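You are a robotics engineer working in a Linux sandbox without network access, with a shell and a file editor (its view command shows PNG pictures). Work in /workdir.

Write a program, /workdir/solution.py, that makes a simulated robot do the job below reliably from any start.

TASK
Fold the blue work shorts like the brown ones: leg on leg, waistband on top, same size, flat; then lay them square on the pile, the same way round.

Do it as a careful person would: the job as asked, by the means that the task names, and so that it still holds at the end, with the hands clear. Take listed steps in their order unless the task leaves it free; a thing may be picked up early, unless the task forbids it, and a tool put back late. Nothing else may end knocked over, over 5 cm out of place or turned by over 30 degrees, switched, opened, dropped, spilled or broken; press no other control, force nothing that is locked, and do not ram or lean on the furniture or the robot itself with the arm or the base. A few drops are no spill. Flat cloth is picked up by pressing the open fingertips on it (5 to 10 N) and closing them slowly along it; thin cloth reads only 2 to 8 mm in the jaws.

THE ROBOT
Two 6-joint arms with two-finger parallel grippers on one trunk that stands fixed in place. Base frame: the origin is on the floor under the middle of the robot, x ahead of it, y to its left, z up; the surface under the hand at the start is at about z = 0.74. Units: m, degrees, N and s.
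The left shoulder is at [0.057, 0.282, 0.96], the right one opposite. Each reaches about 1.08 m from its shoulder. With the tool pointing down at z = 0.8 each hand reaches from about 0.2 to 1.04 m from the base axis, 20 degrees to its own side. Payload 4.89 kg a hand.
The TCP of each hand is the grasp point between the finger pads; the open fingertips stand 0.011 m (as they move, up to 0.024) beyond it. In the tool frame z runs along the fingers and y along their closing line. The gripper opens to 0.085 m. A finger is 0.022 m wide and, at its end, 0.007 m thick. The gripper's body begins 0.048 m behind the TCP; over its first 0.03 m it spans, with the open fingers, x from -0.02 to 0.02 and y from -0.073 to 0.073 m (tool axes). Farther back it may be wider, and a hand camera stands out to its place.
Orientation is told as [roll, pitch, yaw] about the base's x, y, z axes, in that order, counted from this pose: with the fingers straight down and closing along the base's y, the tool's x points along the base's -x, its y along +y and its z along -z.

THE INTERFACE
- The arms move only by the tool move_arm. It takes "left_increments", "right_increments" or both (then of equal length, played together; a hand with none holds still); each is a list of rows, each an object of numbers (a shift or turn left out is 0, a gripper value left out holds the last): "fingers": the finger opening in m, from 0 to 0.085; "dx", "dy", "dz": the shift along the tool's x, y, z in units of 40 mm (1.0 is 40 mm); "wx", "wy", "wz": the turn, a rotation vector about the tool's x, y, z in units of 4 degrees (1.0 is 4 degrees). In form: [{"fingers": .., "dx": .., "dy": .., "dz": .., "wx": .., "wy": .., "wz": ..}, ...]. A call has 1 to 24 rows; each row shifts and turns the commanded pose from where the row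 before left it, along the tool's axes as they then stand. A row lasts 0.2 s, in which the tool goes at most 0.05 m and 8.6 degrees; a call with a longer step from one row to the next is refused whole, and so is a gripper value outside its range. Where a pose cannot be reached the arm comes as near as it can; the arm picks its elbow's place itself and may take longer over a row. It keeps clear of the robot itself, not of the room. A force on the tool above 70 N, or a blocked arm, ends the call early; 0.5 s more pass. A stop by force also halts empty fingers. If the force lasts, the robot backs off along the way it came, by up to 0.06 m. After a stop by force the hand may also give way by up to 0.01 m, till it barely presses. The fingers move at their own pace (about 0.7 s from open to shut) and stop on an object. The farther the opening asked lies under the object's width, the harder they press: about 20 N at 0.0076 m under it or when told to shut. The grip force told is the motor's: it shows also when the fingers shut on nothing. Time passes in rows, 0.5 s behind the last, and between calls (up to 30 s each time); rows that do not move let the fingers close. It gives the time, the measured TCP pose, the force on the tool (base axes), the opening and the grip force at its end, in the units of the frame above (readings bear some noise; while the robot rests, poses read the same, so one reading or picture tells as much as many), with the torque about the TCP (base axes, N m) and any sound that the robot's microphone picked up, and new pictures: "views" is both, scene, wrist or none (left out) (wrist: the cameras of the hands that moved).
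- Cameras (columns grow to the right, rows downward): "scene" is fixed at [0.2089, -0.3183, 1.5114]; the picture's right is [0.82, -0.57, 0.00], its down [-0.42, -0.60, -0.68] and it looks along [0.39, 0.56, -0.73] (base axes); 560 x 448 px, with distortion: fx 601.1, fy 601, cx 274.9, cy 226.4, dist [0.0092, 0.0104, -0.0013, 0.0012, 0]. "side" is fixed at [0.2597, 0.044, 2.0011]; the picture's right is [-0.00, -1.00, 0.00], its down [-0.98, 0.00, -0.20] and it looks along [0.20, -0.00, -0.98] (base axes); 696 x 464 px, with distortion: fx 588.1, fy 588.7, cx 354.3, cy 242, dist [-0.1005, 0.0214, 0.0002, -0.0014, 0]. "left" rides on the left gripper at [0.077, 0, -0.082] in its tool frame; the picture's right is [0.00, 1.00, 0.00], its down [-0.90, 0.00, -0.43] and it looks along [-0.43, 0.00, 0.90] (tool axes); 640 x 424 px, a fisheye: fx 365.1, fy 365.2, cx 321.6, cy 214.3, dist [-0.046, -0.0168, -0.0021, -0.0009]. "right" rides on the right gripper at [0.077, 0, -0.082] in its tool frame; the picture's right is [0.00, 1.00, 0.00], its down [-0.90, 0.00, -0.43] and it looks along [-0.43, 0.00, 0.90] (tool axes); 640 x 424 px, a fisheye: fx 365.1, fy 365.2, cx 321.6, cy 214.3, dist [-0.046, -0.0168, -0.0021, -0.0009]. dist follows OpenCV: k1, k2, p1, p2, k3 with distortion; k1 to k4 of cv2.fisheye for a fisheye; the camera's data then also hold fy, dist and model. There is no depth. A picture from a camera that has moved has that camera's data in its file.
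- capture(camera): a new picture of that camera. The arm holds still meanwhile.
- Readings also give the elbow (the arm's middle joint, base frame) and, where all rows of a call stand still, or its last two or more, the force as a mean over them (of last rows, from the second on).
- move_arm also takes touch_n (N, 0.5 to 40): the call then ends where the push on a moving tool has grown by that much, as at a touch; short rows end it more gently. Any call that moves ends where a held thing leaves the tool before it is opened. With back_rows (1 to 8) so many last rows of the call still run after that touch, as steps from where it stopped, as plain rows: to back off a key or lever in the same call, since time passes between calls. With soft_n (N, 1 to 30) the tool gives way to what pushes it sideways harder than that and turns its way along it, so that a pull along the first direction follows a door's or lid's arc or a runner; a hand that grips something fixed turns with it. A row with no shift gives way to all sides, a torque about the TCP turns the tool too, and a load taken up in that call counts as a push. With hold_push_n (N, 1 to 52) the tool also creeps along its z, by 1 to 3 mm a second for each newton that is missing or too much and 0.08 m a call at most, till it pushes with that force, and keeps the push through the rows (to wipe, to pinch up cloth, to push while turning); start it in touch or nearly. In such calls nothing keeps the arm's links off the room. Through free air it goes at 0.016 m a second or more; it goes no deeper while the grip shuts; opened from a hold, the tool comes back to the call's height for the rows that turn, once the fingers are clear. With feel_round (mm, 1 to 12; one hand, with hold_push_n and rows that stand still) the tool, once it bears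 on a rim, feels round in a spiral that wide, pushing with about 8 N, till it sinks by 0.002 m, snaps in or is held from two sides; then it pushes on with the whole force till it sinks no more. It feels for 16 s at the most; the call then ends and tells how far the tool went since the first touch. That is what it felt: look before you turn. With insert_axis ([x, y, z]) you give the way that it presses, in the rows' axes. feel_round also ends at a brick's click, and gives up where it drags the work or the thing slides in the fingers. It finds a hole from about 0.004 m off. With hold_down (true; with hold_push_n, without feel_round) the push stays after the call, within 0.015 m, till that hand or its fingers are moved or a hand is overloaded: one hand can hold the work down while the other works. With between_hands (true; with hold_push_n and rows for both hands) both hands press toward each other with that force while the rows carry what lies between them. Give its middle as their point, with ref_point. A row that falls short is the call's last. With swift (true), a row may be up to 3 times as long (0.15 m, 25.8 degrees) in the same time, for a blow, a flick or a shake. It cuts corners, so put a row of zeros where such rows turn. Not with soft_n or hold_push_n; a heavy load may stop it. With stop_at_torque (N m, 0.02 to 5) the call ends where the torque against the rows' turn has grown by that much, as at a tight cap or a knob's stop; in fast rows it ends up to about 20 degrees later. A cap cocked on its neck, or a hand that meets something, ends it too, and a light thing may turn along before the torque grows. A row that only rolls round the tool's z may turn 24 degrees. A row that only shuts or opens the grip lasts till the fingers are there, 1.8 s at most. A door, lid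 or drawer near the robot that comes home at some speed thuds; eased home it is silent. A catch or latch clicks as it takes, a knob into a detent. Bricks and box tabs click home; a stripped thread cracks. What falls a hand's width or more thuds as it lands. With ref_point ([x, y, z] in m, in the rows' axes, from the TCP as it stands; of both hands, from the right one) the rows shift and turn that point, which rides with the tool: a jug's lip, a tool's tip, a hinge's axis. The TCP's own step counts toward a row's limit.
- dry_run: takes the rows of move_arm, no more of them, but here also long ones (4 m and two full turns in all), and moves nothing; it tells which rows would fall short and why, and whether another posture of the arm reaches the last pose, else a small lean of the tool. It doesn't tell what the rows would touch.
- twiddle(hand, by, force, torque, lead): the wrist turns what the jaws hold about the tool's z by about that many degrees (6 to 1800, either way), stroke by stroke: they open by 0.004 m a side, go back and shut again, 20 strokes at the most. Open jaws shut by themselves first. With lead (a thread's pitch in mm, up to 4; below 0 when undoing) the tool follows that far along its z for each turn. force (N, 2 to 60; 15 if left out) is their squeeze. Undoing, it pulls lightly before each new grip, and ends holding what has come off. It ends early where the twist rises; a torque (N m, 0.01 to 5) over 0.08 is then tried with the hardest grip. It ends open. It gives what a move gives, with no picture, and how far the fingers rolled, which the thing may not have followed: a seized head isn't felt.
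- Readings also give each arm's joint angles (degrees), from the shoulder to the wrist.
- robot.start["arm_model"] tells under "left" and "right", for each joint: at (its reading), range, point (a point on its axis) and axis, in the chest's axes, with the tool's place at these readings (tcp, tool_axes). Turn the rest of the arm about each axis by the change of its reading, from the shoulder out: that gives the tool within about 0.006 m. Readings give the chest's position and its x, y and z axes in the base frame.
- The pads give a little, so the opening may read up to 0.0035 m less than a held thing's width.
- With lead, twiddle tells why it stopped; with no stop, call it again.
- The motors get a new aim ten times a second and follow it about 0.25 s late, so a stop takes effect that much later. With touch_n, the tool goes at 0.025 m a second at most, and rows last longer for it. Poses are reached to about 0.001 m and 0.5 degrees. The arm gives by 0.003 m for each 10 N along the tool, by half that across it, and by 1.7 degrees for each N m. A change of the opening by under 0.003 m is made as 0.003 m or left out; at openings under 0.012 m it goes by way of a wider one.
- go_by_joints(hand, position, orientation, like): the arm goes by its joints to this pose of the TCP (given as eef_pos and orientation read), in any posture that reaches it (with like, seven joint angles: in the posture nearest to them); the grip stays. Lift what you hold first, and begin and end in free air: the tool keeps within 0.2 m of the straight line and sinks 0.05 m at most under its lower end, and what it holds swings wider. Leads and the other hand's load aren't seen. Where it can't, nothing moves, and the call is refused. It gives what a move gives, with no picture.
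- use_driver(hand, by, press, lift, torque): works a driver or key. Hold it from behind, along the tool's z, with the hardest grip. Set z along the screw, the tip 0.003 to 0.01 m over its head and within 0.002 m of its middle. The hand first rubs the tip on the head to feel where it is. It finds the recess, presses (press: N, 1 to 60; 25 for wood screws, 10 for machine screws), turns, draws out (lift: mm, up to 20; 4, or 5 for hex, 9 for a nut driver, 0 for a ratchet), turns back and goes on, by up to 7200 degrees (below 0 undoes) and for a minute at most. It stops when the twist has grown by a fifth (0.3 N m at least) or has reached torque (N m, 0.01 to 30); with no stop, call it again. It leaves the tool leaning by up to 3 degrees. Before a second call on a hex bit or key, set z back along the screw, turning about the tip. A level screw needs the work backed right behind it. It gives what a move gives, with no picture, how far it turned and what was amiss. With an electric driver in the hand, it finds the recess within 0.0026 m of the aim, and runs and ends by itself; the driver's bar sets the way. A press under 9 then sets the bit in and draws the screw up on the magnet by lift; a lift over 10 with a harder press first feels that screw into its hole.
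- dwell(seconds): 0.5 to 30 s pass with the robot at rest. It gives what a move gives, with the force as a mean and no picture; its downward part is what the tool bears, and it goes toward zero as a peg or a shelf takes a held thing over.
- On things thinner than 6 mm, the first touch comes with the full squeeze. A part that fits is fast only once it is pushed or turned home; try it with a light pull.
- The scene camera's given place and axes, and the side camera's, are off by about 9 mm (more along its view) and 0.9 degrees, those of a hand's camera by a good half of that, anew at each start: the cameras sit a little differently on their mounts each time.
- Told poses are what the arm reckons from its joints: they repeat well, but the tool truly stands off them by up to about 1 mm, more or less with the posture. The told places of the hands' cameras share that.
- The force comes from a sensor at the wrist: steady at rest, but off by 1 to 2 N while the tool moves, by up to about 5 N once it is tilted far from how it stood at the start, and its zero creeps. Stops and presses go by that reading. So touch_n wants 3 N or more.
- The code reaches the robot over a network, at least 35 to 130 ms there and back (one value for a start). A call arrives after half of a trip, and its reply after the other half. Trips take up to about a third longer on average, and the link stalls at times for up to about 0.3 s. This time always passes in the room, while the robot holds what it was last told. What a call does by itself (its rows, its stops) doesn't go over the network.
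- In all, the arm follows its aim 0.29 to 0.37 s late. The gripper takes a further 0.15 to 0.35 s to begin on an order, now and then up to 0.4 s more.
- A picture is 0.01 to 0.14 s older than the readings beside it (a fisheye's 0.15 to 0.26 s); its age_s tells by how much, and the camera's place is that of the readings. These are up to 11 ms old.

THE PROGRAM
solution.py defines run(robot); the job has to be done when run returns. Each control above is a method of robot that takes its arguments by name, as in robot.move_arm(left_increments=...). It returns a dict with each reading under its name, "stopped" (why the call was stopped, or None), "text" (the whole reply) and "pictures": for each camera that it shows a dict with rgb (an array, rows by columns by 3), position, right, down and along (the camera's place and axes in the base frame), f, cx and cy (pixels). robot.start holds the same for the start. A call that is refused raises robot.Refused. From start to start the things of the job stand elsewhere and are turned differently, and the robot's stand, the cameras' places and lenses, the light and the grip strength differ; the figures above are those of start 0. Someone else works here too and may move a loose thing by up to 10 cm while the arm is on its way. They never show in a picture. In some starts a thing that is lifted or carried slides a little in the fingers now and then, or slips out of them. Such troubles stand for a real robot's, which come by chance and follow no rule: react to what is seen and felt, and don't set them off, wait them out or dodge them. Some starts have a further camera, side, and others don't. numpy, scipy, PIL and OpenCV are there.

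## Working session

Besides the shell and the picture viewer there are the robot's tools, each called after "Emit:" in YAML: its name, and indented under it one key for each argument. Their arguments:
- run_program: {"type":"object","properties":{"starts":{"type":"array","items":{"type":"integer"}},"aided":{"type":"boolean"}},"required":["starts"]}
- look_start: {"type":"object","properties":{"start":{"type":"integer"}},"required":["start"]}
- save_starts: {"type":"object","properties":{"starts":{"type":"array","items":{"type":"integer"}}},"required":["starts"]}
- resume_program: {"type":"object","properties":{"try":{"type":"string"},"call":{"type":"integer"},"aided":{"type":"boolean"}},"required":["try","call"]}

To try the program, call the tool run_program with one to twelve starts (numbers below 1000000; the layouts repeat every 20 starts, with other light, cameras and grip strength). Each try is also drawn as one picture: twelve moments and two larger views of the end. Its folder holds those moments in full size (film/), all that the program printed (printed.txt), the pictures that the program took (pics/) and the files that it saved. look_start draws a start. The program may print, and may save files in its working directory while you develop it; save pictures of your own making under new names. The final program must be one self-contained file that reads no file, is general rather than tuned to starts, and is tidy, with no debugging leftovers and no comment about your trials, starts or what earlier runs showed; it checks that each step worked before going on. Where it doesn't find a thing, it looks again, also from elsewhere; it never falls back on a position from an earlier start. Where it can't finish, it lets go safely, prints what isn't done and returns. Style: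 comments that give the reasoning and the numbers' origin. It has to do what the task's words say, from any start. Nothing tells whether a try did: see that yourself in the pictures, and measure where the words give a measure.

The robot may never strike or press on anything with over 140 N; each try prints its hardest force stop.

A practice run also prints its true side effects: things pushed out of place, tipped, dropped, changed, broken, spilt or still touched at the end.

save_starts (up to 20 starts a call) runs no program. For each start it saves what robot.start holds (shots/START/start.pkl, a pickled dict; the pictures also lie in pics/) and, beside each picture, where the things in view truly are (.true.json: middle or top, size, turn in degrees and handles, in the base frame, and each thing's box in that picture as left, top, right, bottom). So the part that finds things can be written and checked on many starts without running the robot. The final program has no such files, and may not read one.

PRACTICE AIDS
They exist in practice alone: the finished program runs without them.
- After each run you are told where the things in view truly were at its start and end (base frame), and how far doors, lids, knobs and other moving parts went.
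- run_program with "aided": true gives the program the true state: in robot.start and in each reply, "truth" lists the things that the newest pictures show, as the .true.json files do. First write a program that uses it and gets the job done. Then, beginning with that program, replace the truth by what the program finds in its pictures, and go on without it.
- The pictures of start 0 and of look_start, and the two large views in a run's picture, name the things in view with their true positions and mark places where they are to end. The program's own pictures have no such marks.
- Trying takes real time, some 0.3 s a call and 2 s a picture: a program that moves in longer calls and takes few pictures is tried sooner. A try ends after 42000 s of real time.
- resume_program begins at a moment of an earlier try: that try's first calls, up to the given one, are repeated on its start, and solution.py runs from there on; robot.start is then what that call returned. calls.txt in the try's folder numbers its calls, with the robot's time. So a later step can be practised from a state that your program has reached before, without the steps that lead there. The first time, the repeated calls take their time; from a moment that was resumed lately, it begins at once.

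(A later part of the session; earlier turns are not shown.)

```bash
cd /workdir; mkdir -p work; cat > work/mont.py <<'E'
import pickle, numpy as np, cv2
for cam in ['side','scene','right','left']:
    ims=[]
    for i in range(20):
        d=pickle.load(open(f'shots/{i}/start.pkl','rb'))
        im=d['pictures'][cam]['rgb'][:,:,::-1].copy()
        print(cam,i,im.shape,d['pictures'][cam]['position'],d['pictures'][cam]['along'],d['pictures'][cam]['f'],d['pictures'][cam]['model'])
        im=cv2.resize(im,(400,280),interpolation=cv2.INTER_AREA)
        cv2.putText(im,str(i),(5,20),0,0.7,(0,0,255),2)
        ims.append(im)
    m=np.vstack([np.hstack(ims[r*4:r*4+4]) for r in range(5)])
    cv2.imwrite(f'work/m_{cam}.png',m)
E
python3 work/mont.py
```

```text
side 0 (464, 696, 3) [0.2597 0.044  2.0011] [ 1.984e-01 -3.000e-04 -9.801e-01] 588.1 radial
side 1 (464, 696, 3) [0.291  0.2119 1.6079] [ 0.239  -0.3705 -0.8976] 588.1 radial
side 2 (464, 696, 3) [0.2892 0.0632 1.6705] [ 0.2628  0.031  -0.9644] 479.8 radial
side 3 (464, 696, 3) [ 0.2116 -0.0365  1.6373] [ 0.3787  0.1731 -0.9092] 588.1 radial
side 4 (464, 696, 3) [0.1572 0.1071 1.6587] [ 0.4172 -0.0337 -0.9082] 570.7 radial
side 5 (464, 696, 3) [0.2841 0.1709 1.6677] [ 0.3219 -0.1301 -0.9378] 515.9 radial
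side 6 (464, 696, 3) [0.2186 0.003  1.6535] [ 0.3171  0.0923 -0.9439] 588.1 radial
side 7 (464, 696, 3) [0.1792 0.0509 1.656 ] [ 0.369  -0.0184 -0.9293] 588.1 radial
side 8 (464, 696, 3) [ 0.2695 -0.0019  1.7188] [ 0.2841 -0.0132 -0.9587] 507.2 radial
side 9 (464, 696, 3) [0.2874 0.0759 1.6266] [ 0.3181  0.0088 -0.948 ] 588.1 radial
side 10 (464, 696, 3) [0.3211 0.0559 1.6158] [ 0.2525  0.0516 -0.9662] 588.1 radial
side 11 (464, 696, 3) [0.2631 0.2947 1.6198] [ 0.2151 -0.3961 -0.8927] 588.1 radial
side 12 (464, 696, 3) [3.1670e-01 2.0000e-04 1.6724e+00] [ 0.1779 -0.022  -0.9838] 588.1 radial
side 13 (464, 696, 3) [ 0.2032 -0.1094  1.9914] [ 0.2927  0.1068 -0.9502] 588.1 radial
side 14 (464, 696, 3) [0.2527 0.0932 1.7751] [ 0.2974 -0.0177 -0.9546] 540.4 radial
side 15 (464, 696, 3) [0.2505 0.1586 1.626 ] [ 0.3387 -0.1782 -0.9239] 588.1 radial
side 16 (464, 696, 3) [0.342  0.0068 1.6444] [ 0.2717  0.0801 -0.959 ] 588.1 radial
side 17 (464, 696, 3) [ 5.1100e-02 -1.7000e-03  1.9771e+00] [ 0.4104  0.0825 -0.9081] 588.1 radial
side 18 (464, 696, 3) [0.2167 0.1256 1.6651] [ 0.3289  0.013  -0.9443] 578.2 radial
side 19 (464, 696, 3) [0.1757 0.0689 1.6059] [ 0.4183 -0.0271 -0.9079] 588.1 radial
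scene 0 (448, 560, 3) [ 0.2089 -0.3183  1.5114] [ 0.3895  0.5568 -0.7337] 601.1 radial
scene 1 (448, 560, 3) [0.9087 0.0434 1.4849] [-0.645   0.0528 -0.7623] 579.9 radial
scene 2 (448, 560, 3) [0.8597 0.3716 1.495 ] [-0.5899 -0.3857 -0.7094] 601.1 radial
scene 3 (448, 560, 3) [0.8946 0.0198 1.5093] [-0.6088  0.1515 -0.7787] 506.1 radial
scene 4 (448, 560, 3) [ 0.267  -0.5462  1.3979] [ 0.3001  0.7286 -0.6157] 601.1 radial
scene 5 (448, 560, 3) [ 0.3142 -0.9548  1.4566] [ 0.1458  0.8727 -0.4661] 601.1 radial
scene 6 (448, 560, 3) [ 0.8715 -0.2447  1.391 ] [-0.5688  0.5128 -0.6431] 601.1 radial
scene 7 (448, 560, 3) [0.864  0.2132 1.529 ] [-0.5665 -0.3154 -0.7614] 559.0 radial
scene 8 (448, 560, 3) [ 0.1189 -0.5796  1.3361] [ 0.4943  0.7209 -0.4857] 598.6 radial
scene 9 (448, 560, 3) [0.8842 0.397  1.4698] [-0.5805 -0.3934 -0.7129] 601.1 radial
scene 10 (448, 560, 3) [0.8848 0.4894 1.3532] [-0.5622 -0.5618 -0.6069] 601.1 radial
scene 11 (448, 560, 3) [0.8476 0.4647 1.4079] [-0.5855 -0.4885 -0.6469] 601.1 radial
scene 12 (448, 560, 3) [ 0.899  -0.3244  1.3537] [-0.6178  0.5414 -0.5702] 601.1 radial
scene 13 (448, 560, 3) [ 0.9103 -0.3797  1.357 ] [-0.5401  0.6031 -0.5869] 601.1 radial
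scene 14 (448, 560, 3) [ 0.2092 -0.701   1.8581] [ 0.2569  0.6545 -0.7111] 601.1 radial
scene 15 (448, 560, 3) [ 0.8811 -0.0147  1.4945] [-0.6237  0.0323 -0.781 ] 524.1 radial
scene 16 (448, 560, 3) [0.8818 0.5169 1.3968] [-0.4547 -0.6004 -0.6578] 601.1 radial
scene 17 (448, 560, 3) [ 0.8449 -0.4367  1.3575] [-0.5189  0.6099 -0.5989] 601.1 radial
scene 18 (448, 560, 3) [0.8086 0.4586 1.5533] [-0.4243 -0.4997 -0.7552] 601.1 radial
scene 19 (448, 560, 3) [ 0.8504 -0.3764  1.3947] [-0.4478  0.6275 -0.6369] 601.1 radial
right 0 (424, 640, 3) [ 0.4671 -0.1396  1.1479] [ 0.431   0.0011 -0.9023] 365.1 fisheye
right 1 (424, 640, 3) [ 0.503  -0.1535  1.0793] [ 0.4303  0.001  -0.9027] 365.1 fisheye
right 2 (424, 640, 3) [ 0.6113 -0.1906  1.0846] [ 4.319e-01 -6.000e-04 -9.018e-01] 365.1 fisheye
right 3 (424, 640, 3) [ 0.4647 -0.1436  1.1311] [ 0.4294  0.0011 -0.9031] 365.1 fisheye
right 4 (424, 640, 3) [ 0.5713 -0.185   1.1575] [ 0.4305  0.0012 -0.9026] 365.1 fisheye
right 5 (424, 640, 3) [ 0.567  -0.2055  1.1436] [ 4.294e-01  5.000e-04 -9.031e-01] 365.1 fisheye
right 6 (424, 640, 3) [ 0.4626 -0.153   1.1019] [ 4.292e-01 -3.000e-04 -9.032e-01] 365.1 fisheye
right 7 (424, 640, 3) [ 0.5309 -0.2169  1.1605] [ 4.293e-01  5.000e-04 -9.032e-01] 365.1 fisheye
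right 8 (424, 640, 3) [ 0.5399 -0.2687  1.1014] [ 4.331e-01  2.000e-04 -9.014e-01] 365.1 fisheye
right 9 (424, 640, 3) [ 0.6168 -0.187   1.0569] [ 0.4297 -0.0012 -0.9029] 365.1 fisheye
right 10 (424, 640, 3) [ 0.4739 -0.1025  1.1345] [ 4.299e-01  1.000e-04 -9.029e-01] 365.1 fisheye
right 11 (424, 640, 3) [ 0.4818 -0.0449  1.1301] [ 0.4314  0.001  -0.9021] 365.1 fisheye
right 12 (424, 640, 3) [ 0.4496 -0.1932  1.1494] [ 4.306e-01 -6.000e-04 -9.025e-01] 365.1 fisheye
right 13 (424, 640, 3) [ 0.4859 -0.2153  1.1548] [ 4.312e-01  9.000e-04 -9.022e-01] 365.1 fisheye
right 14 (424, 640, 3) [ 0.6115 -0.3048  1.1378] [ 0.4322  0.0014 -0.9018] 365.1 fisheye
right 15 (424, 640, 3) [ 0.4302 -0.2403  1.1392] [ 0.4323 -0.0011 -0.9017] 365.1 fisheye
right 16 (424, 640, 3) [ 0.5466 -0.1588  1.0738] [ 4.301e-01  6.000e-04 -9.028e-01] 365.1 fisheye
right 17 (424, 640, 3) [ 0.4577 -0.1683  1.0772] [ 4.299e-01 -6.000e-04 -9.029e-01] 365.1 fisheye
right 18 (424, 640, 3) [ 0.4748 -0.1019  1.0974] [ 4.302e-01 -6.000e-04 -9.027e-01] 365.1 fisheye
right 19 (424, 640, 3) [ 0.5323 -0.2044  1.1059] [ 0.429  -0.0014 -0.9033] 365.1 fisheye
left 0 (424, 640, 3) [0.6177 0.2736 1.0743] [ 4.304e-01  2.000e-04 -9.027e-01] 365.1 fisheye
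left 1 (424, 640, 3) [0.5512 0.2888 1.0678] [ 4.307e-01 -1.000e-04 -9.025e-01] 365.1 fisheye
left 2 (424, 640, 3) [0.5209 0.2786 1.1418] [ 0.4298 -0.001  -0.903 ] 365.1 fisheye
left 3 (424, 640, 3) [0.4498 0.4103 1.1126] [ 0.4276  0.0017 -0.904 ] 365.1 fisheye
left 4 (424, 640, 3) [0.4281 0.3121 1.1264] [ 0.4294  0.0011 -0.9031] 365.1 fisheye
left 5 (424, 640, 3) [0.4786 0.2635 1.1309] [ 4.308e-01 -8.000e-04 -9.025e-01] 365.1 fisheye
left 6 (424, 640, 3) [0.4586 0.3788 1.1218] [ 0.4301  0.001  -0.9028] 365.1 fisheye
left 7 (424, 640, 3) [0.4213 0.2581 1.1566] [ 4.321e-01  1.000e-04 -9.018e-01] 365.1 fisheye
left 8 (424, 640, 3) [0.6406 0.3389 1.0567] [ 0.4321  0.0012 -0.9019] 365.1 fisheye
left 9 (424, 640, 3) [0.4374 0.3034 1.1357] [ 4.314e-01  2.000e-04 -9.022e-01] 365.1 fisheye
left 10 (424, 640, 3) [0.4697 0.3203 1.1586] [ 0.4302  0.0026 -0.9027] 365.1 fisheye
left 11 (424, 640, 3) [0.4021 0.37   1.1057] [ 0.4296  0.0014 -0.9031] 365.1 fisheye
left 12 (424, 640, 3) [0.424  0.3444 1.1535] [ 4.291e-01  9.000e-04 -9.032e-01] 365.1 fisheye
left 13 (424, 640, 3) [0.5471 0.319  1.0867] [ 4.318e-01  9.000e-04 -9.020e-01] 365.1 fisheye
left 14 (424, 640, 3) [0.5846 0.4158 1.0755] [ 4.308e-01 -9.000e-04 -9.025e-01] 365.1 fisheye
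left 15 (424, 640, 3) [0.4252 0.2498 1.1598] [ 4.319e-01 -4.000e-04 -9.019e-01] 365.1 fisheye
left 16 (424, 640, 3) [0.544  0.3718 1.078 ] [ 4.309e-01  4.000e-04 -9.025e-01] 365.1 fisheye
left 17 (424, 640, 3) [0.585  0.4004 1.1173] [ 4.299e-01 -6.000e-04 -9.028e-01] 365.1 fisheye
left 18 (424, 640, 3) [0.5894 0.4217 1.0943] [ 4.292e-01 -9.000e-04 -9.032e-01] 365.1 fisheye
left 19 (424, 640, 3) [0.5091 0.256  1.1438] [ 0.4296 -0.     -0.903 ] 365.1 fisheye
```

View /workdir/work/m_side.png

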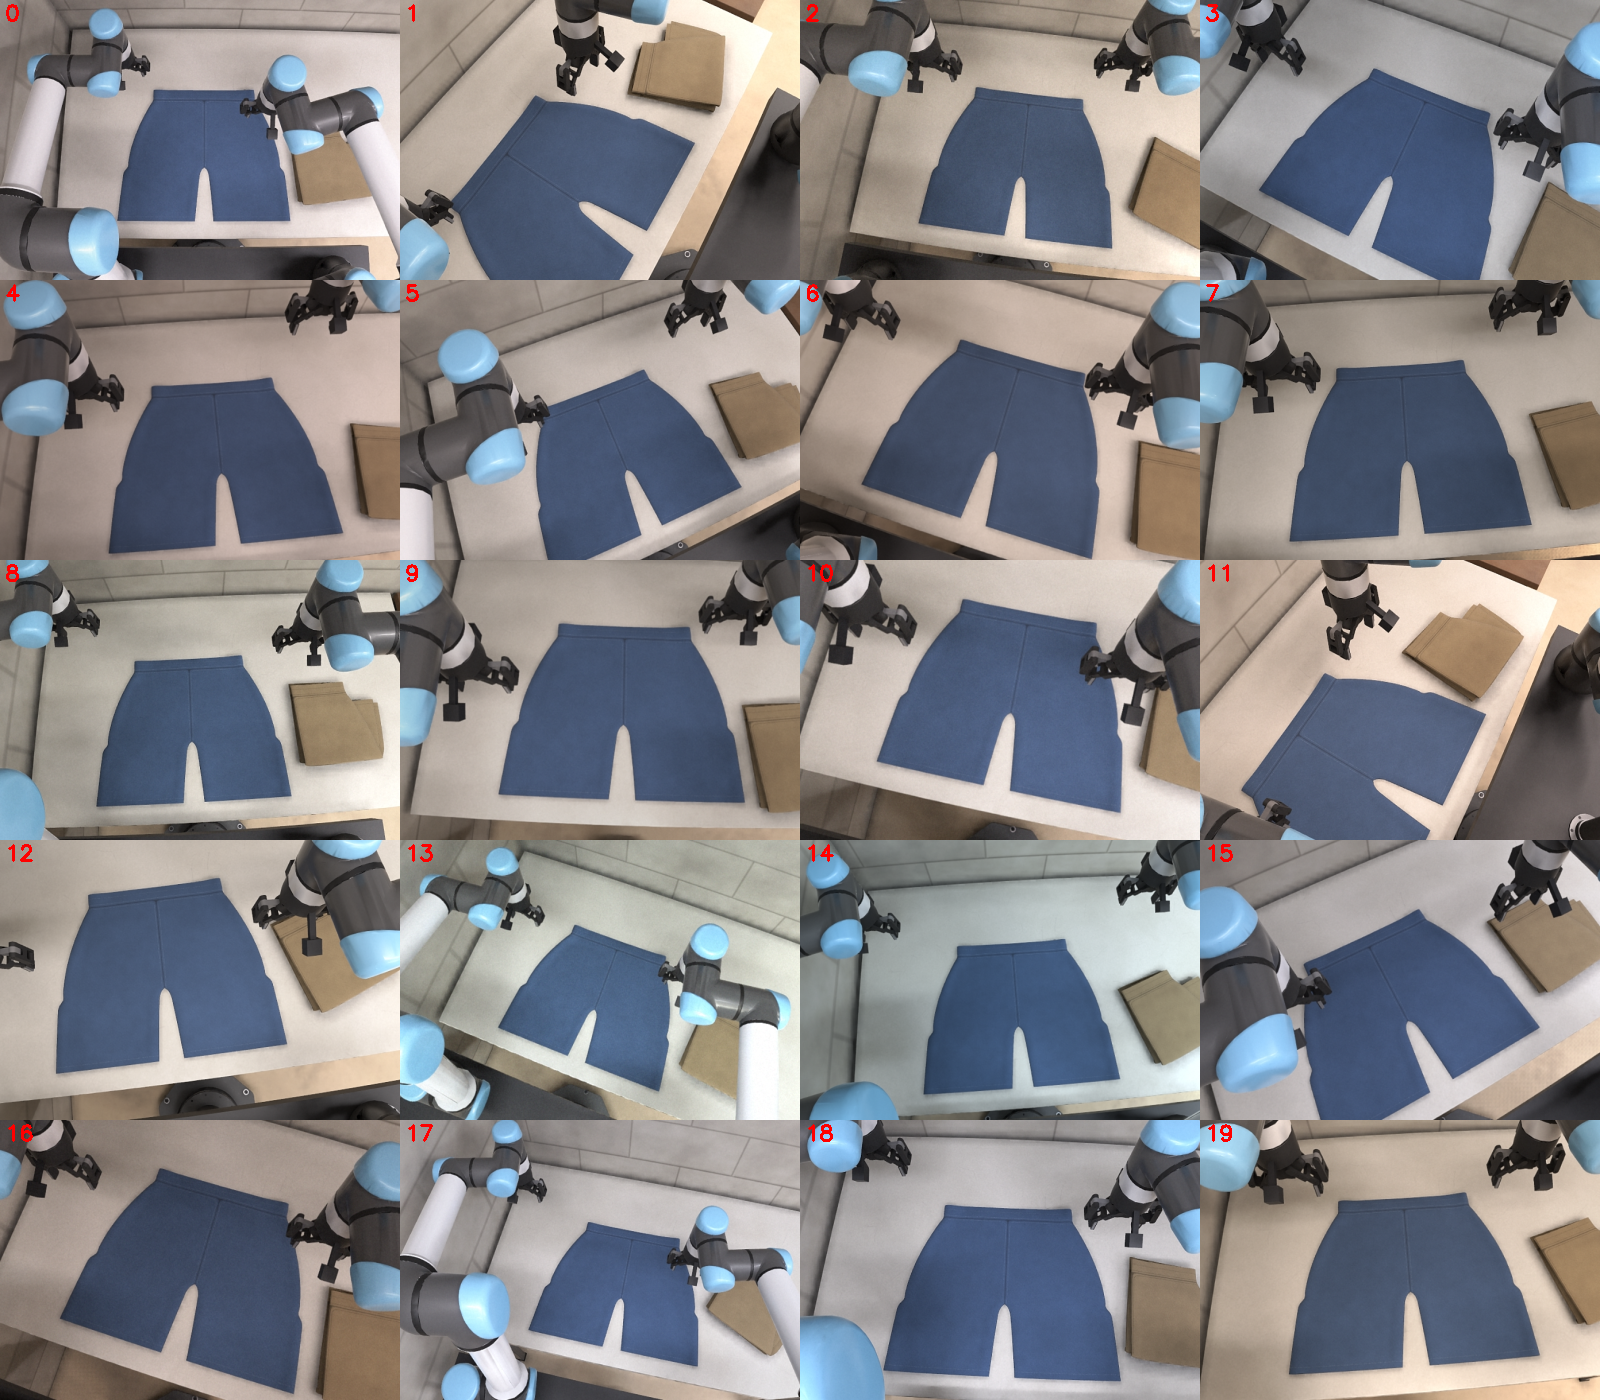

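View /workdir/work/m_right.png

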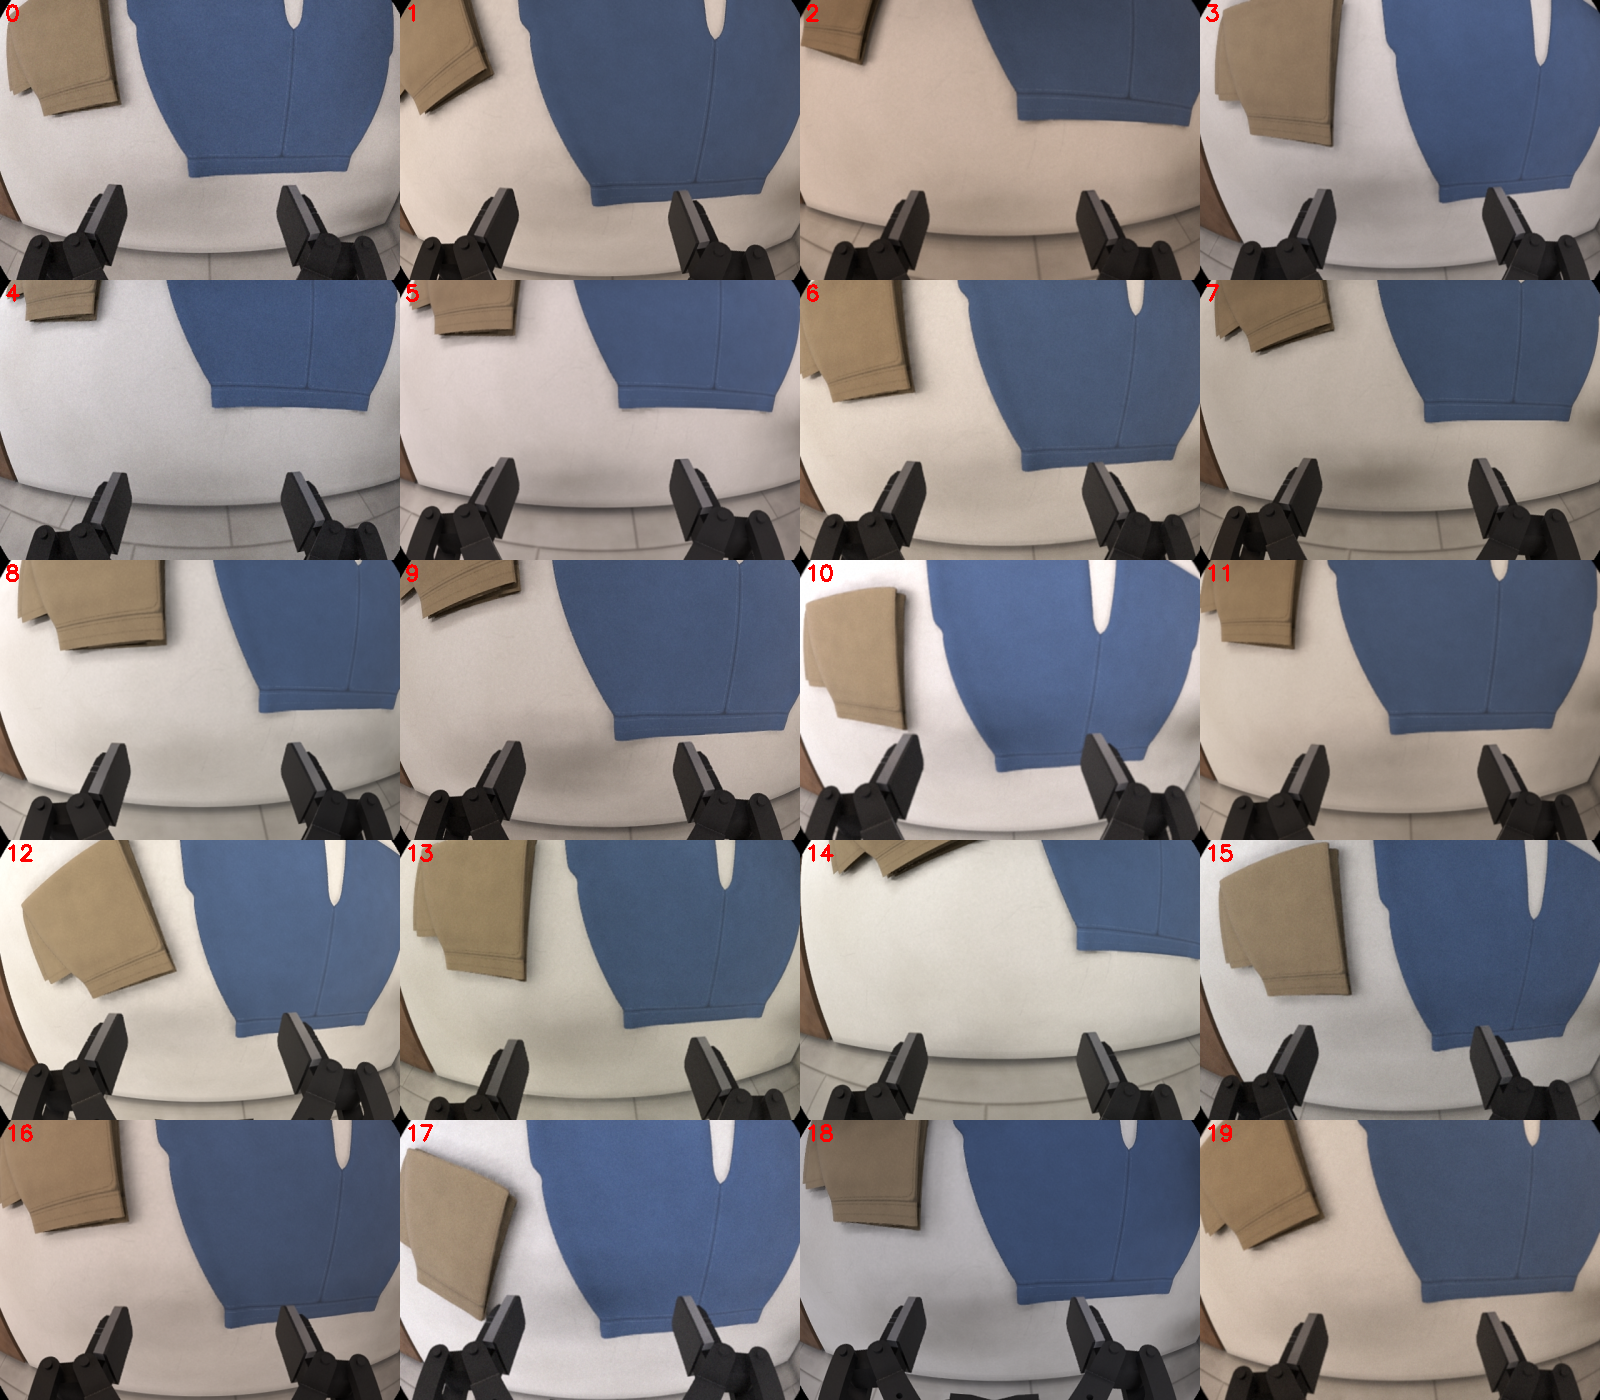

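```bash
cd /workdir; python3 -c "
import pickle, cv2, numpy as np
def g(i,c): return pickle.load(open(f'shots/{i}/start.pkl','rb'))['pictures'][c]['rgb'][:,:,::-1]
a=cv2.resize(g(1,'side')[20:200,380:590],None,fx=4,fy=4,interpolation=cv2.INTER_CUBIC)
b=cv2.resize(g(12,'right')[0:260,20:300],None,fx=3,fy=3,interpolation=cv2.INTER_CUBIC)
c=cv2.resize(g(8,'side')[185:365,486:696],None,fx=4,fy=4,interpolation=cv2.INTER_CUBIC)
d=cv2.resize(g(15,'right')[0:260,10:290],None,fx=3,fy=3,interpolation=cv2.INTER_CUBIC)
cv2.imwrite('work/pile.png',np.vstack([np.hstack([a,c]),np.hstack([b,d])]))
"
```

```text
(no output)
```

View /workdir/work/pile.png

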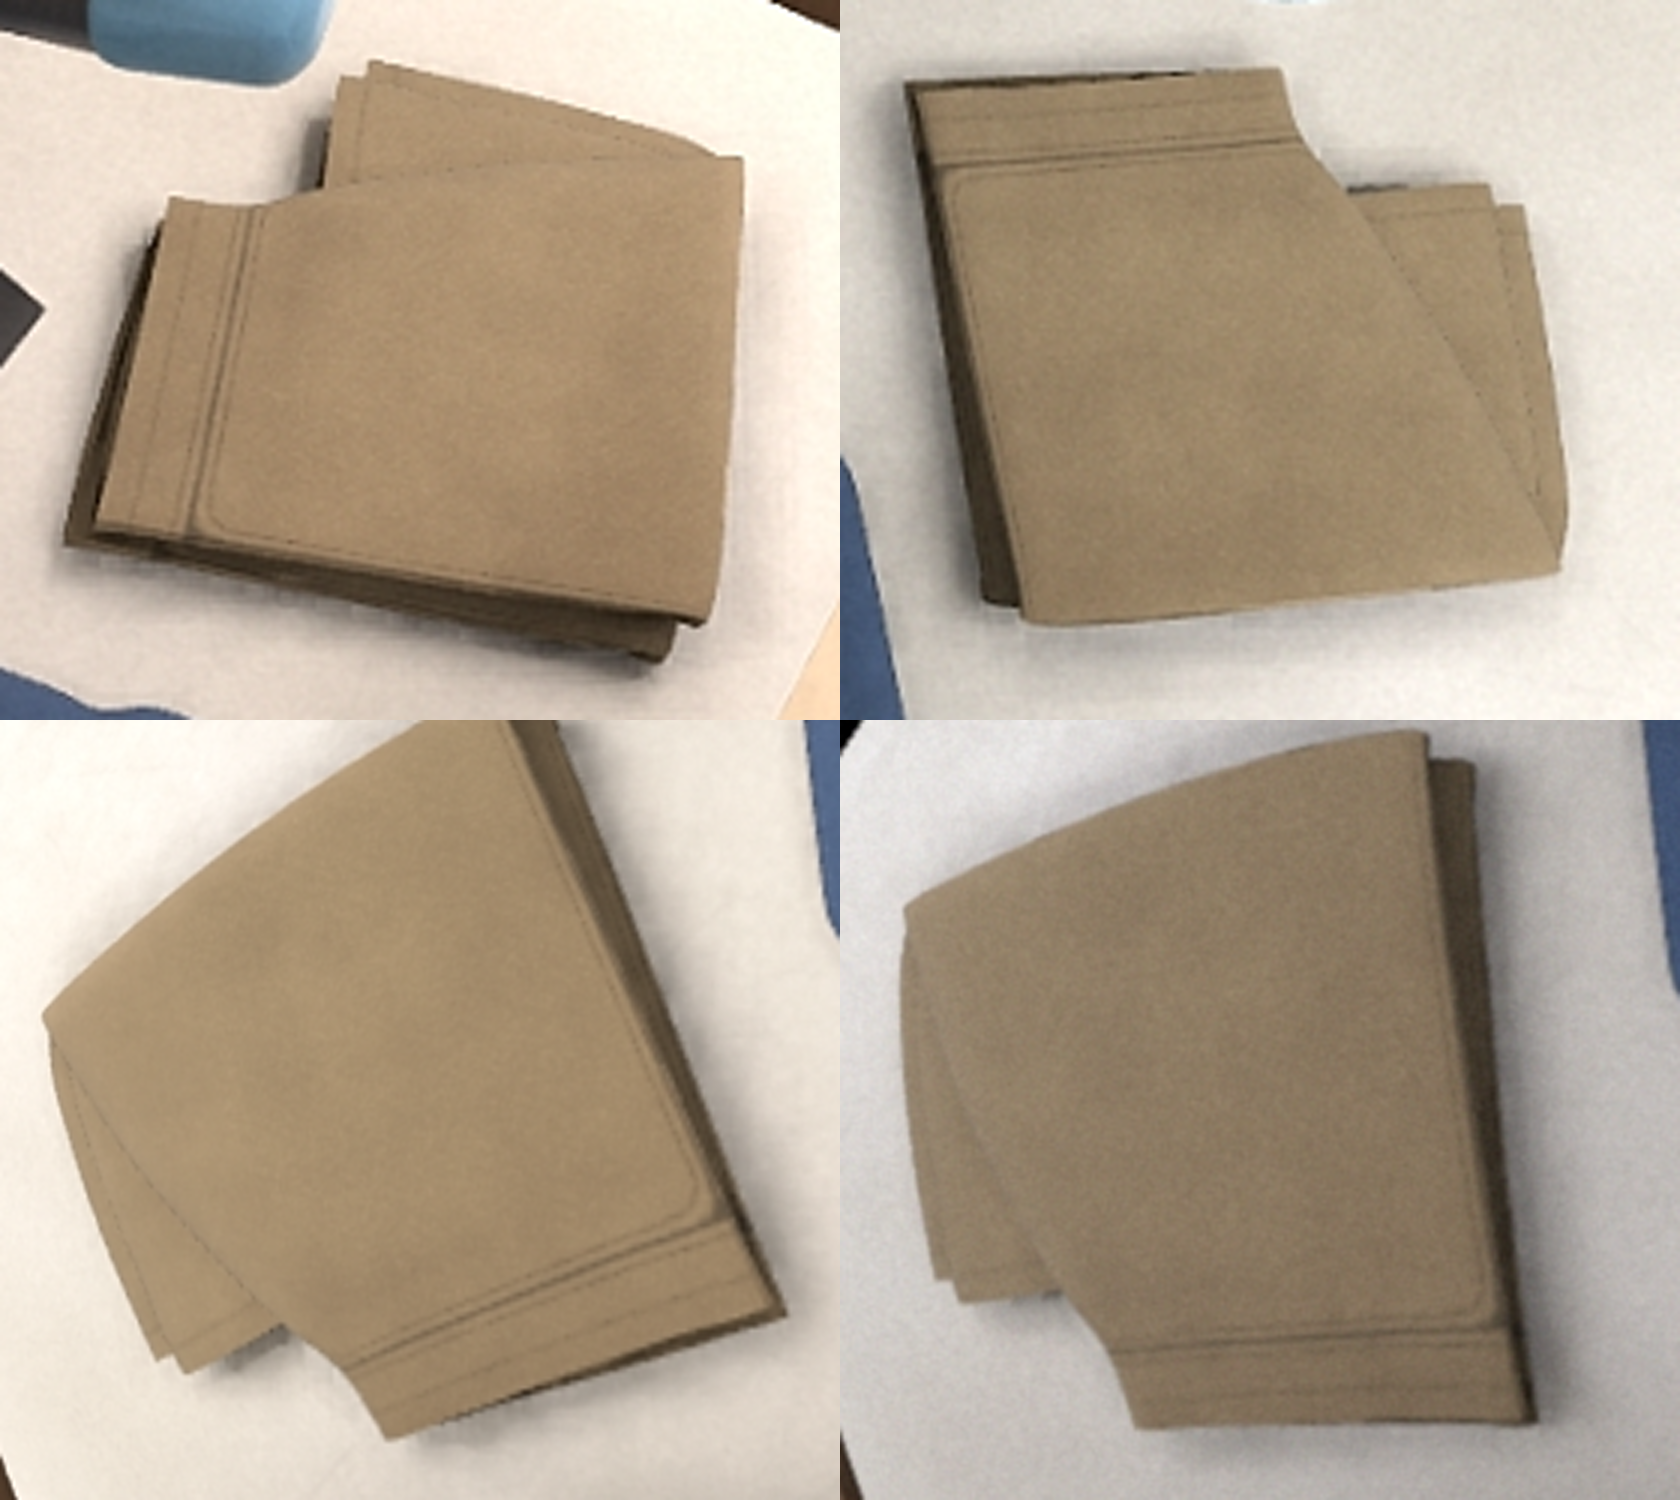

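Emit:
look_start:
  start: 1

```text
time_s: 0.0
left_eef_pos: [0.6283, 0.2895, 0.9862]
left_orientation: [0.0, 0.0, 0.0]
left_contact_force: [0.0, 0.0, 0.0]
left_wrist_torque: [0.0, 0.0, 0.0]
left_finger_gap: 0.0851
left_finger_force: 0.1
left_joint angles: [-0.3, 14.0, 0.0, 97.5, 111.6, 90.0, -0.3]
left_elbow: [0.1631, 0.4141, 1.3721]
right_eef_pos: [0.58, -0.1529, 0.9975]
right_orientation: [0.0, 0.0, 0.1]
right_contact_force: [0.0, 0.0, 0.0]
right_wrist_torque: [0.0, 0.0, 0.0]
right_finger_gap: 0.0851
right_finger_force: 0.0
right_joint angles: [13.9, 13.7, 0.0, 96.2, 109.9, 90.0, 13.9]
right_elbow: [0.1559, -0.389, 1.3729]
chest position: [0.0001, 0.0, 0.96]
chest axes: [[1.0, 0.0004, 0.0], [-0.0004, 1.0, 0.0], [0.0, 0.0, 1.0]]
pictures: runs/002_start1/pics/000_scene.png, runs/002_start1/pics/000_right.png, runs/002_start1/pics/000_left.png, runs/002_start1/pics/000_side.png
```

```bash
cd /workdir; cat > work/lib.py <<'E'
import math, time, json, pickle
import numpy as np, cv2
from scipy.spatial.transform import Rotation as Rot, Slerp
np.set_printoptions(precision=4, suppress=True, linewidth=160)
DOWN=np.diag([-1.,1.,-1.])
def R_of(o): return Rot.from_euler('xyz',o,degrees=True).as_matrix()@DOWN
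def o_of(R): return Rot.from_matrix(R@DOWN).as_euler('xyz',degrees=True)
def rot(axis,deg):
    a=np.array(axis,float); return Rot.from_rotvec(a/np.linalg.norm(a)*math.radians(deg)).as_matrix()
def Rz(d): return rot([0,0,1],d)
H=('left','right')
class Bot:
    def __init__(s,robot):
        s.r=robot; s.last=robot.start; s.t0=time.time(); s.n=0
    def pose(s,h): return np.array(s.last[h+'_eef_pos'],float),R_of(s.last[h+'_orientation'])
    def log(s,tag=''):
        l=s.last
        print(f"[{s.n}] {tag} t={l['time_s']:.1f} real={time.time()-s.t0:.0f} stop={l['stopped']}")
        for h in H: print('     ',h,l[h+'_eef_pos'],l[h+'_orientation'],'F',l[h+'_contact_force'],'gap',l[h+'_finger_gap'],l[h+'_finger_force'])
        for t in l.get('truth') or []:
            if 'blue' in t['name']: print('      ',{k:v for k,v in t.items() if k not in('box','name')})
    def rows(s,start,poses,fingers=None):
        p,R=start; out=[]
        for i,(q,S) in enumerate(poses):
            d=R.T@(q-p)/0.04; w=np.degrees(Rot.from_matrix(R.T@S).as_rotvec())/4
            r=dict(dx=d[0],dy=d[1],dz=d[2],wx=w[0],wy=w[1],wz=w[2])
            if fingers is not None:
                f=fingers[i] if np.ndim(fingers) else fingers
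                if f is not None: r['fingers']=f
            out.append({k:float(v) for k,v in r.items()}); p,R=q,S
        return out
    def call(s,**k):
        s.last=s.r.move_arm(**k); s.n+=1; return s.last
    def path(s,paths,fingers=None,views=None,**k):
        fingers=fingers or {}
        rows={h:s.rows(s.pose(h),paths[h],fingers.get(h)) for h in paths}
        n=len(next(iter(rows.values())))
        for i in range(0,n,24):
            a={h+'_increments':rows[h][i:i+24] for h in rows}
            if views and i+24>=n: a['views']=views
            s.call(**a,**k)
            if s.last['stopped']: break
        return s.last
    def line(s,a,b,n):
        sl=Slerp([0,1],Rot.from_matrix([a[1],b[1]]))
        return [(a[0]+(b[0]-a[0])*t,sl(t).as_matrix()) for t in np.arange(1,n+1)/n]
    def go(s,goals,step=0.045,turn=8,fingers=None,n=1,**k):
        g={}
        for h,(p,R) in goals.items():
            a=s.pose(h); R=a[1] if R is None else R; g[h]=(np.array(p,float),R)
            n=max(n,math.ceil(np.linalg.norm(g[h][0]-a[0])/step),math.ceil(np.degrees(Rot.from_matrix(a[1].T@R).magnitude())/turn))
        return s.path({h:s.line(s.pose(h),g[h],n) for h in g},fingers,**k)
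    def cap(s,c):
        r=s.r.capture(camera=c); s.n+=1
        if 'left_eef_pos' in r: s.last=r
        return r['pictures'][c]
    def dry(s,goals):
        a={h+'_increments':s.rows(s.pose(h),[(np.array(p,float),R) for p,R in g]) for h,g in goals.items()}
        return s.r.dry_run(**a)
def project(c,P):
    d=np.asarray(P,float)-c['position']
    x,y,z=d@np.array(c['right']),d@np.array(c['down']),d@np.array(c['along'])
    k=c['dist']
    if c['model']=='fisheye':
        r=np.hypot(x,y)+1e-12; t=np.arctan2(r,z); t2=t*t
        m=t*(1+t2*(k[0]+t2*(k[1]+t2*(k[2]+t2*k[3]))))/r; u,v=x*m,y*m; ok=t<1.25
    else:
        zz=np.maximum(z,1e-6); x,y=x/zz,y/zz; r2=x*x+y*y
        m=1+r2*(k[0]+r2*(k[1]+r2*k[4]))
        u=x*m+2*k[2]*x*y+k[3]*(r2+2*x*x); v=y*m+k[2]*(r2+2*y*y)+2*k[3]*x*y; ok=(z>0)&(r2<1.2)
    u=c['cx']+c['f']*u; v=c['cy']+c['fy']*v
    return np.where(ok,u,-1e4),np.where(ok,v,-1e4)
def ortho(c,z=0.745,x=(0.15,1.0),y=(-0.8,0.6),res=0.002):
    xs=np.arange(x[1],x[0],-res); ys=np.arange(y[1],y[0],-res)
    X,Y=np.meshgrid(xs,ys,indexing='ij')
    u,v=project(c,np.dstack([X,Y,np.full_like(X,z)]))
    return cv2.remap(c['rgb'],u.astype(np.float32),v.astype(np.float32),cv2.INTER_LINEAR)
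E
cat > work/e1.py <<'E'
def run(robot):
    b=Bot(robot); b.log('start')
    print([m for m in dir(robot) if not m.startswith('_')])
    print(robot.start.get('truth'))
    for name,g in {
      'L hem':{'left':[([0.27,0.33,0.76],DOWN)]},
      'L hem30':{'left':[([0.30,0.33,0.76],DOWN)]},
      'R hem':{'right':[([0.27,-0.27,0.76],DOWN)]},
      'R hem30':{'right':[([0.30,-0.27,0.76],DOWN)]},
      'R cross':{'right':[([0.28,0.33,0.76],DOWN)],'left':[([0.71,0.21,0.76],DOWN)]},
      'L cross':{'left':[([0.28,-0.27,0.76],DOWN)],'right':[([0.71,-0.15,0.76],DOWN)]},
      'close':{'left':[([0.45,0.0,0.76],DOWN)],'right':[([0.45,-0.2,0.76],DOWN)]},
      'pile':{'left':[([0.35,-0.38,0.8],DOWN)],'right':[([0.35,-0.62,0.8],DOWN)]},
      }.items():
        try:
            r=b.dry(g); print(name,r['text'] if name!='L hem' else r)
        except robot.Refused as e: print(name,'REFUSED',e)
    b.go({'left':([0.70,0.17,0.80],DOWN),'right':([0.55,-0.15,0.92],rot([1,0,0],40)@Rz(90)@DOWN)},fingers={'left':0.06},views='both'); b.log('above')
    b.go({'left':([0.70,0.17,0.74],DOWN)},step=0.005,touch_n=4); b.log('touch'); print(b.last['text'])
    b.call(left_increments=[{}]*4,hold_push_n=7,views='wrist'); b.log('push'); print(b.last['text'])
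    b.call(left_increments=[{'fingers':float(f)} for f in np.linspace(0.055,0,12)]+[{}]*2,hold_push_n=7,views='both'); b.log('shut'); print(b.last['text'])
    b.cap('right')
    b.go({'left':([0.70,0.17,0.80],DOWN)},step=0.01,views='both'); b.log('lift'); b.cap('right')
    b.go({'left':([0.70,0.12,0.90],DOWN)},step=0.015,views='both'); b.log('lift'); b.cap('right')
    b.go({'left':([0.70,0.17,0.77],DOWN)},step=0.015,views='both'); b.log('down'); b.cap('right')
    b.call(left_increments=[{'fingers':0.05}]*2); b.log('open')
    b.go({'left':([0.70,0.17,0.90],DOWN)},step=0.02,views='both'); b.log('up'); b.cap('right')
E
cat work/lib.py work/e1.py > solution.py
```

```text
(no output)
```

Emit:
run_program:
  starts: [0]
  aided: true

```text
start 0: the program ran to its end; ended at 24 s after 22 calls; force stops 0; side effects: none; picture: runs/003_start0/film.png
truly, at the start (base frame, m): blue work shorts middle [0.488, 0.03, 0.743], its own corners (two of the hem, then the upper outer ends) [[0.25, -0.287, 0.746], [0.25, 0.347, 0.746], [0.73, 0.229, 0.746], [0.729, -0.165, 0.75]], the middle of its top edge [0.73, 0.03, 0.743], 100% lying open; folded brown shorts middle [0.454, -0.467, 0.764], turned -83.0 degrees
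truly, at the end (base frame, m): blue work shorts middle [0.518, 0.034, 0.745], its own corners (two of the hem, then the upper outer ends) [[0.275, -0.282, 0.743], [0.356, 0.366, 0.742], [0.736, 0.147, 0.741], [0.748, -0.136, 0.749]], the middle of its top edge [0.737, 0.056, 0.742], 91% lying open; folded brown shorts middle [0.459, -0.46, 0.748], turned -85.0 degrees; folded brown shorts middle [0.454, -0.467, 0.764], turned -83.0 degrees
p 0.0852 0.1
       {'centre': [0.497, 0.039, 0.745], 'corners': [[0.264, 0.353, 0.742], [0.272, -0.285, 0.743], [0.744, -0.138, 0.749], [0.73, 0.196, 0.752]], 'top_z': 0.793, 'own_corners': [[0.272, -0.285, 0.743], [0.264, 0.353, 0.742], [0.73, 0.196, 0.752], [0.744, -0.138, 0.749]], 'lies_open': 0.98, 'neck': [0.734, 0.058, 0.743]}
[8] lift t=16.4 real=257 stop=None
      left [0.7006, 0.1205, 0.9006] [0.1, 0.3, 0.0] F [-0.6, -0.5, -1.0] gap 0.0084 19.4
      right [0.5503, -0.1492, 0.9199] [-0.1, -40.1, 90.0] F [-1.3, -0.5, -1.8] gap 0.0852 0.1
       {'centre': [0.517, 0.03, 0.763], 'corners': [[0.356, 0.365, 0.743], [0.275, -0.282, 0.744], [0.748, -0.136, 0.749], [0.629, 0.235, 0.766]], 'top_z': 0.897, 'own_corners': [[0.275, -0.282, 0.744], [0.356, 0.365, 0.743], [0.733, 0.131, 0.848], [0.748, -0.136, 0.749]], 'lies_open': 0.9, 'neck': [0.736, 0.049, 0.786]}
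[10] down t=19.2 real=315 stop=None
      left [0.7015, 0.1688, 0.773] [-0.5, -0.1, 0.0] F [-1.3, -1.8, 8.5] gap 0.0084 19.7
      right [0.5502, -0.1493, 0.92] [-0.1, -40.1, 90.0] F [-1.4, -0.8, -1.8] gap 0.0852 0.0
       {'centre': [0.518, 0.034, 0.744], 'corners': [[0.356, 0.366, 0.742], [0.275, -0.282, 0.744], [0.748, -0.136, 0.749], [0.73, 0.174, 0.749]], 'top_z': 0.778, 'own_corners': [[0.275, -0.282, 0.744], [0.356, 0.366, 0.742], [0.734, 0.149, 0.741], [0.748, -0.136, 0.749]], 'lies_open': 0.91, 'neck': [0.737, 0.06, 0.742]}
[12] open t=22.1 real=373 stop=None
      left [0.7018, 0.1691, 0.7746] [-0.6, -0.1, 0.0] F [0.1, 0.3, 0.4] gap 0.0504 0.2
      right [0.5503, -0.1492, 0.9199] [-0.1, -40.1, 90.0] F [-1.5, -0.8, -1.6] gap 0.0852 0.1
       {'centre': [0.518, 0.033, 0.745], 'corners': [[0.356, 0.366, 0.742], [0.275, -0.282, 0.743], [0.748, -0.136, 0.749], [0.732, 0.175, 0.764]], 'top_z': 0.779, 'own_corners': [[0.275, -0.282, 0.743], [0.356, 0.366, 0.742], [0.735, 0.142, 0.741], [0.748, -0.136, 0.749]], 'lies_open': 0.91, 'neck': [0.737, 0.057, 0.742]}
[13] up t=24.2 real=396 stop=None
      left [0.6984, 0.1695, 0.895] [0.5, -0.2, 0.0] F [-0.2, -0.2, -0.1] gap 0.0504 0.1
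      right [0.5503, -0.1492, 0.9199] [-0.1, -40.1, 90.0] F [-1.5, -0.6, -2.2] gap 0.0852 0.0
       {'centre': [0.518, 0.034, 0.745], 'corners': [[0.356, 0.366, 0.742], [0.275, -0.282, 0.743], [0.748, -0.136, 0.749], [0.732, 0.189, 0.766]], 'top_z': 0.778, 'own_corners': [[0.275, -0.282, 0.743], [0.356, 0.366, 0.742], [0.736, 0.147, 0.741], [0.748, -0.136, 0.749]], 'lies_open': 0.91, 'neck': [0.737, 0.056, 0.742]}
```

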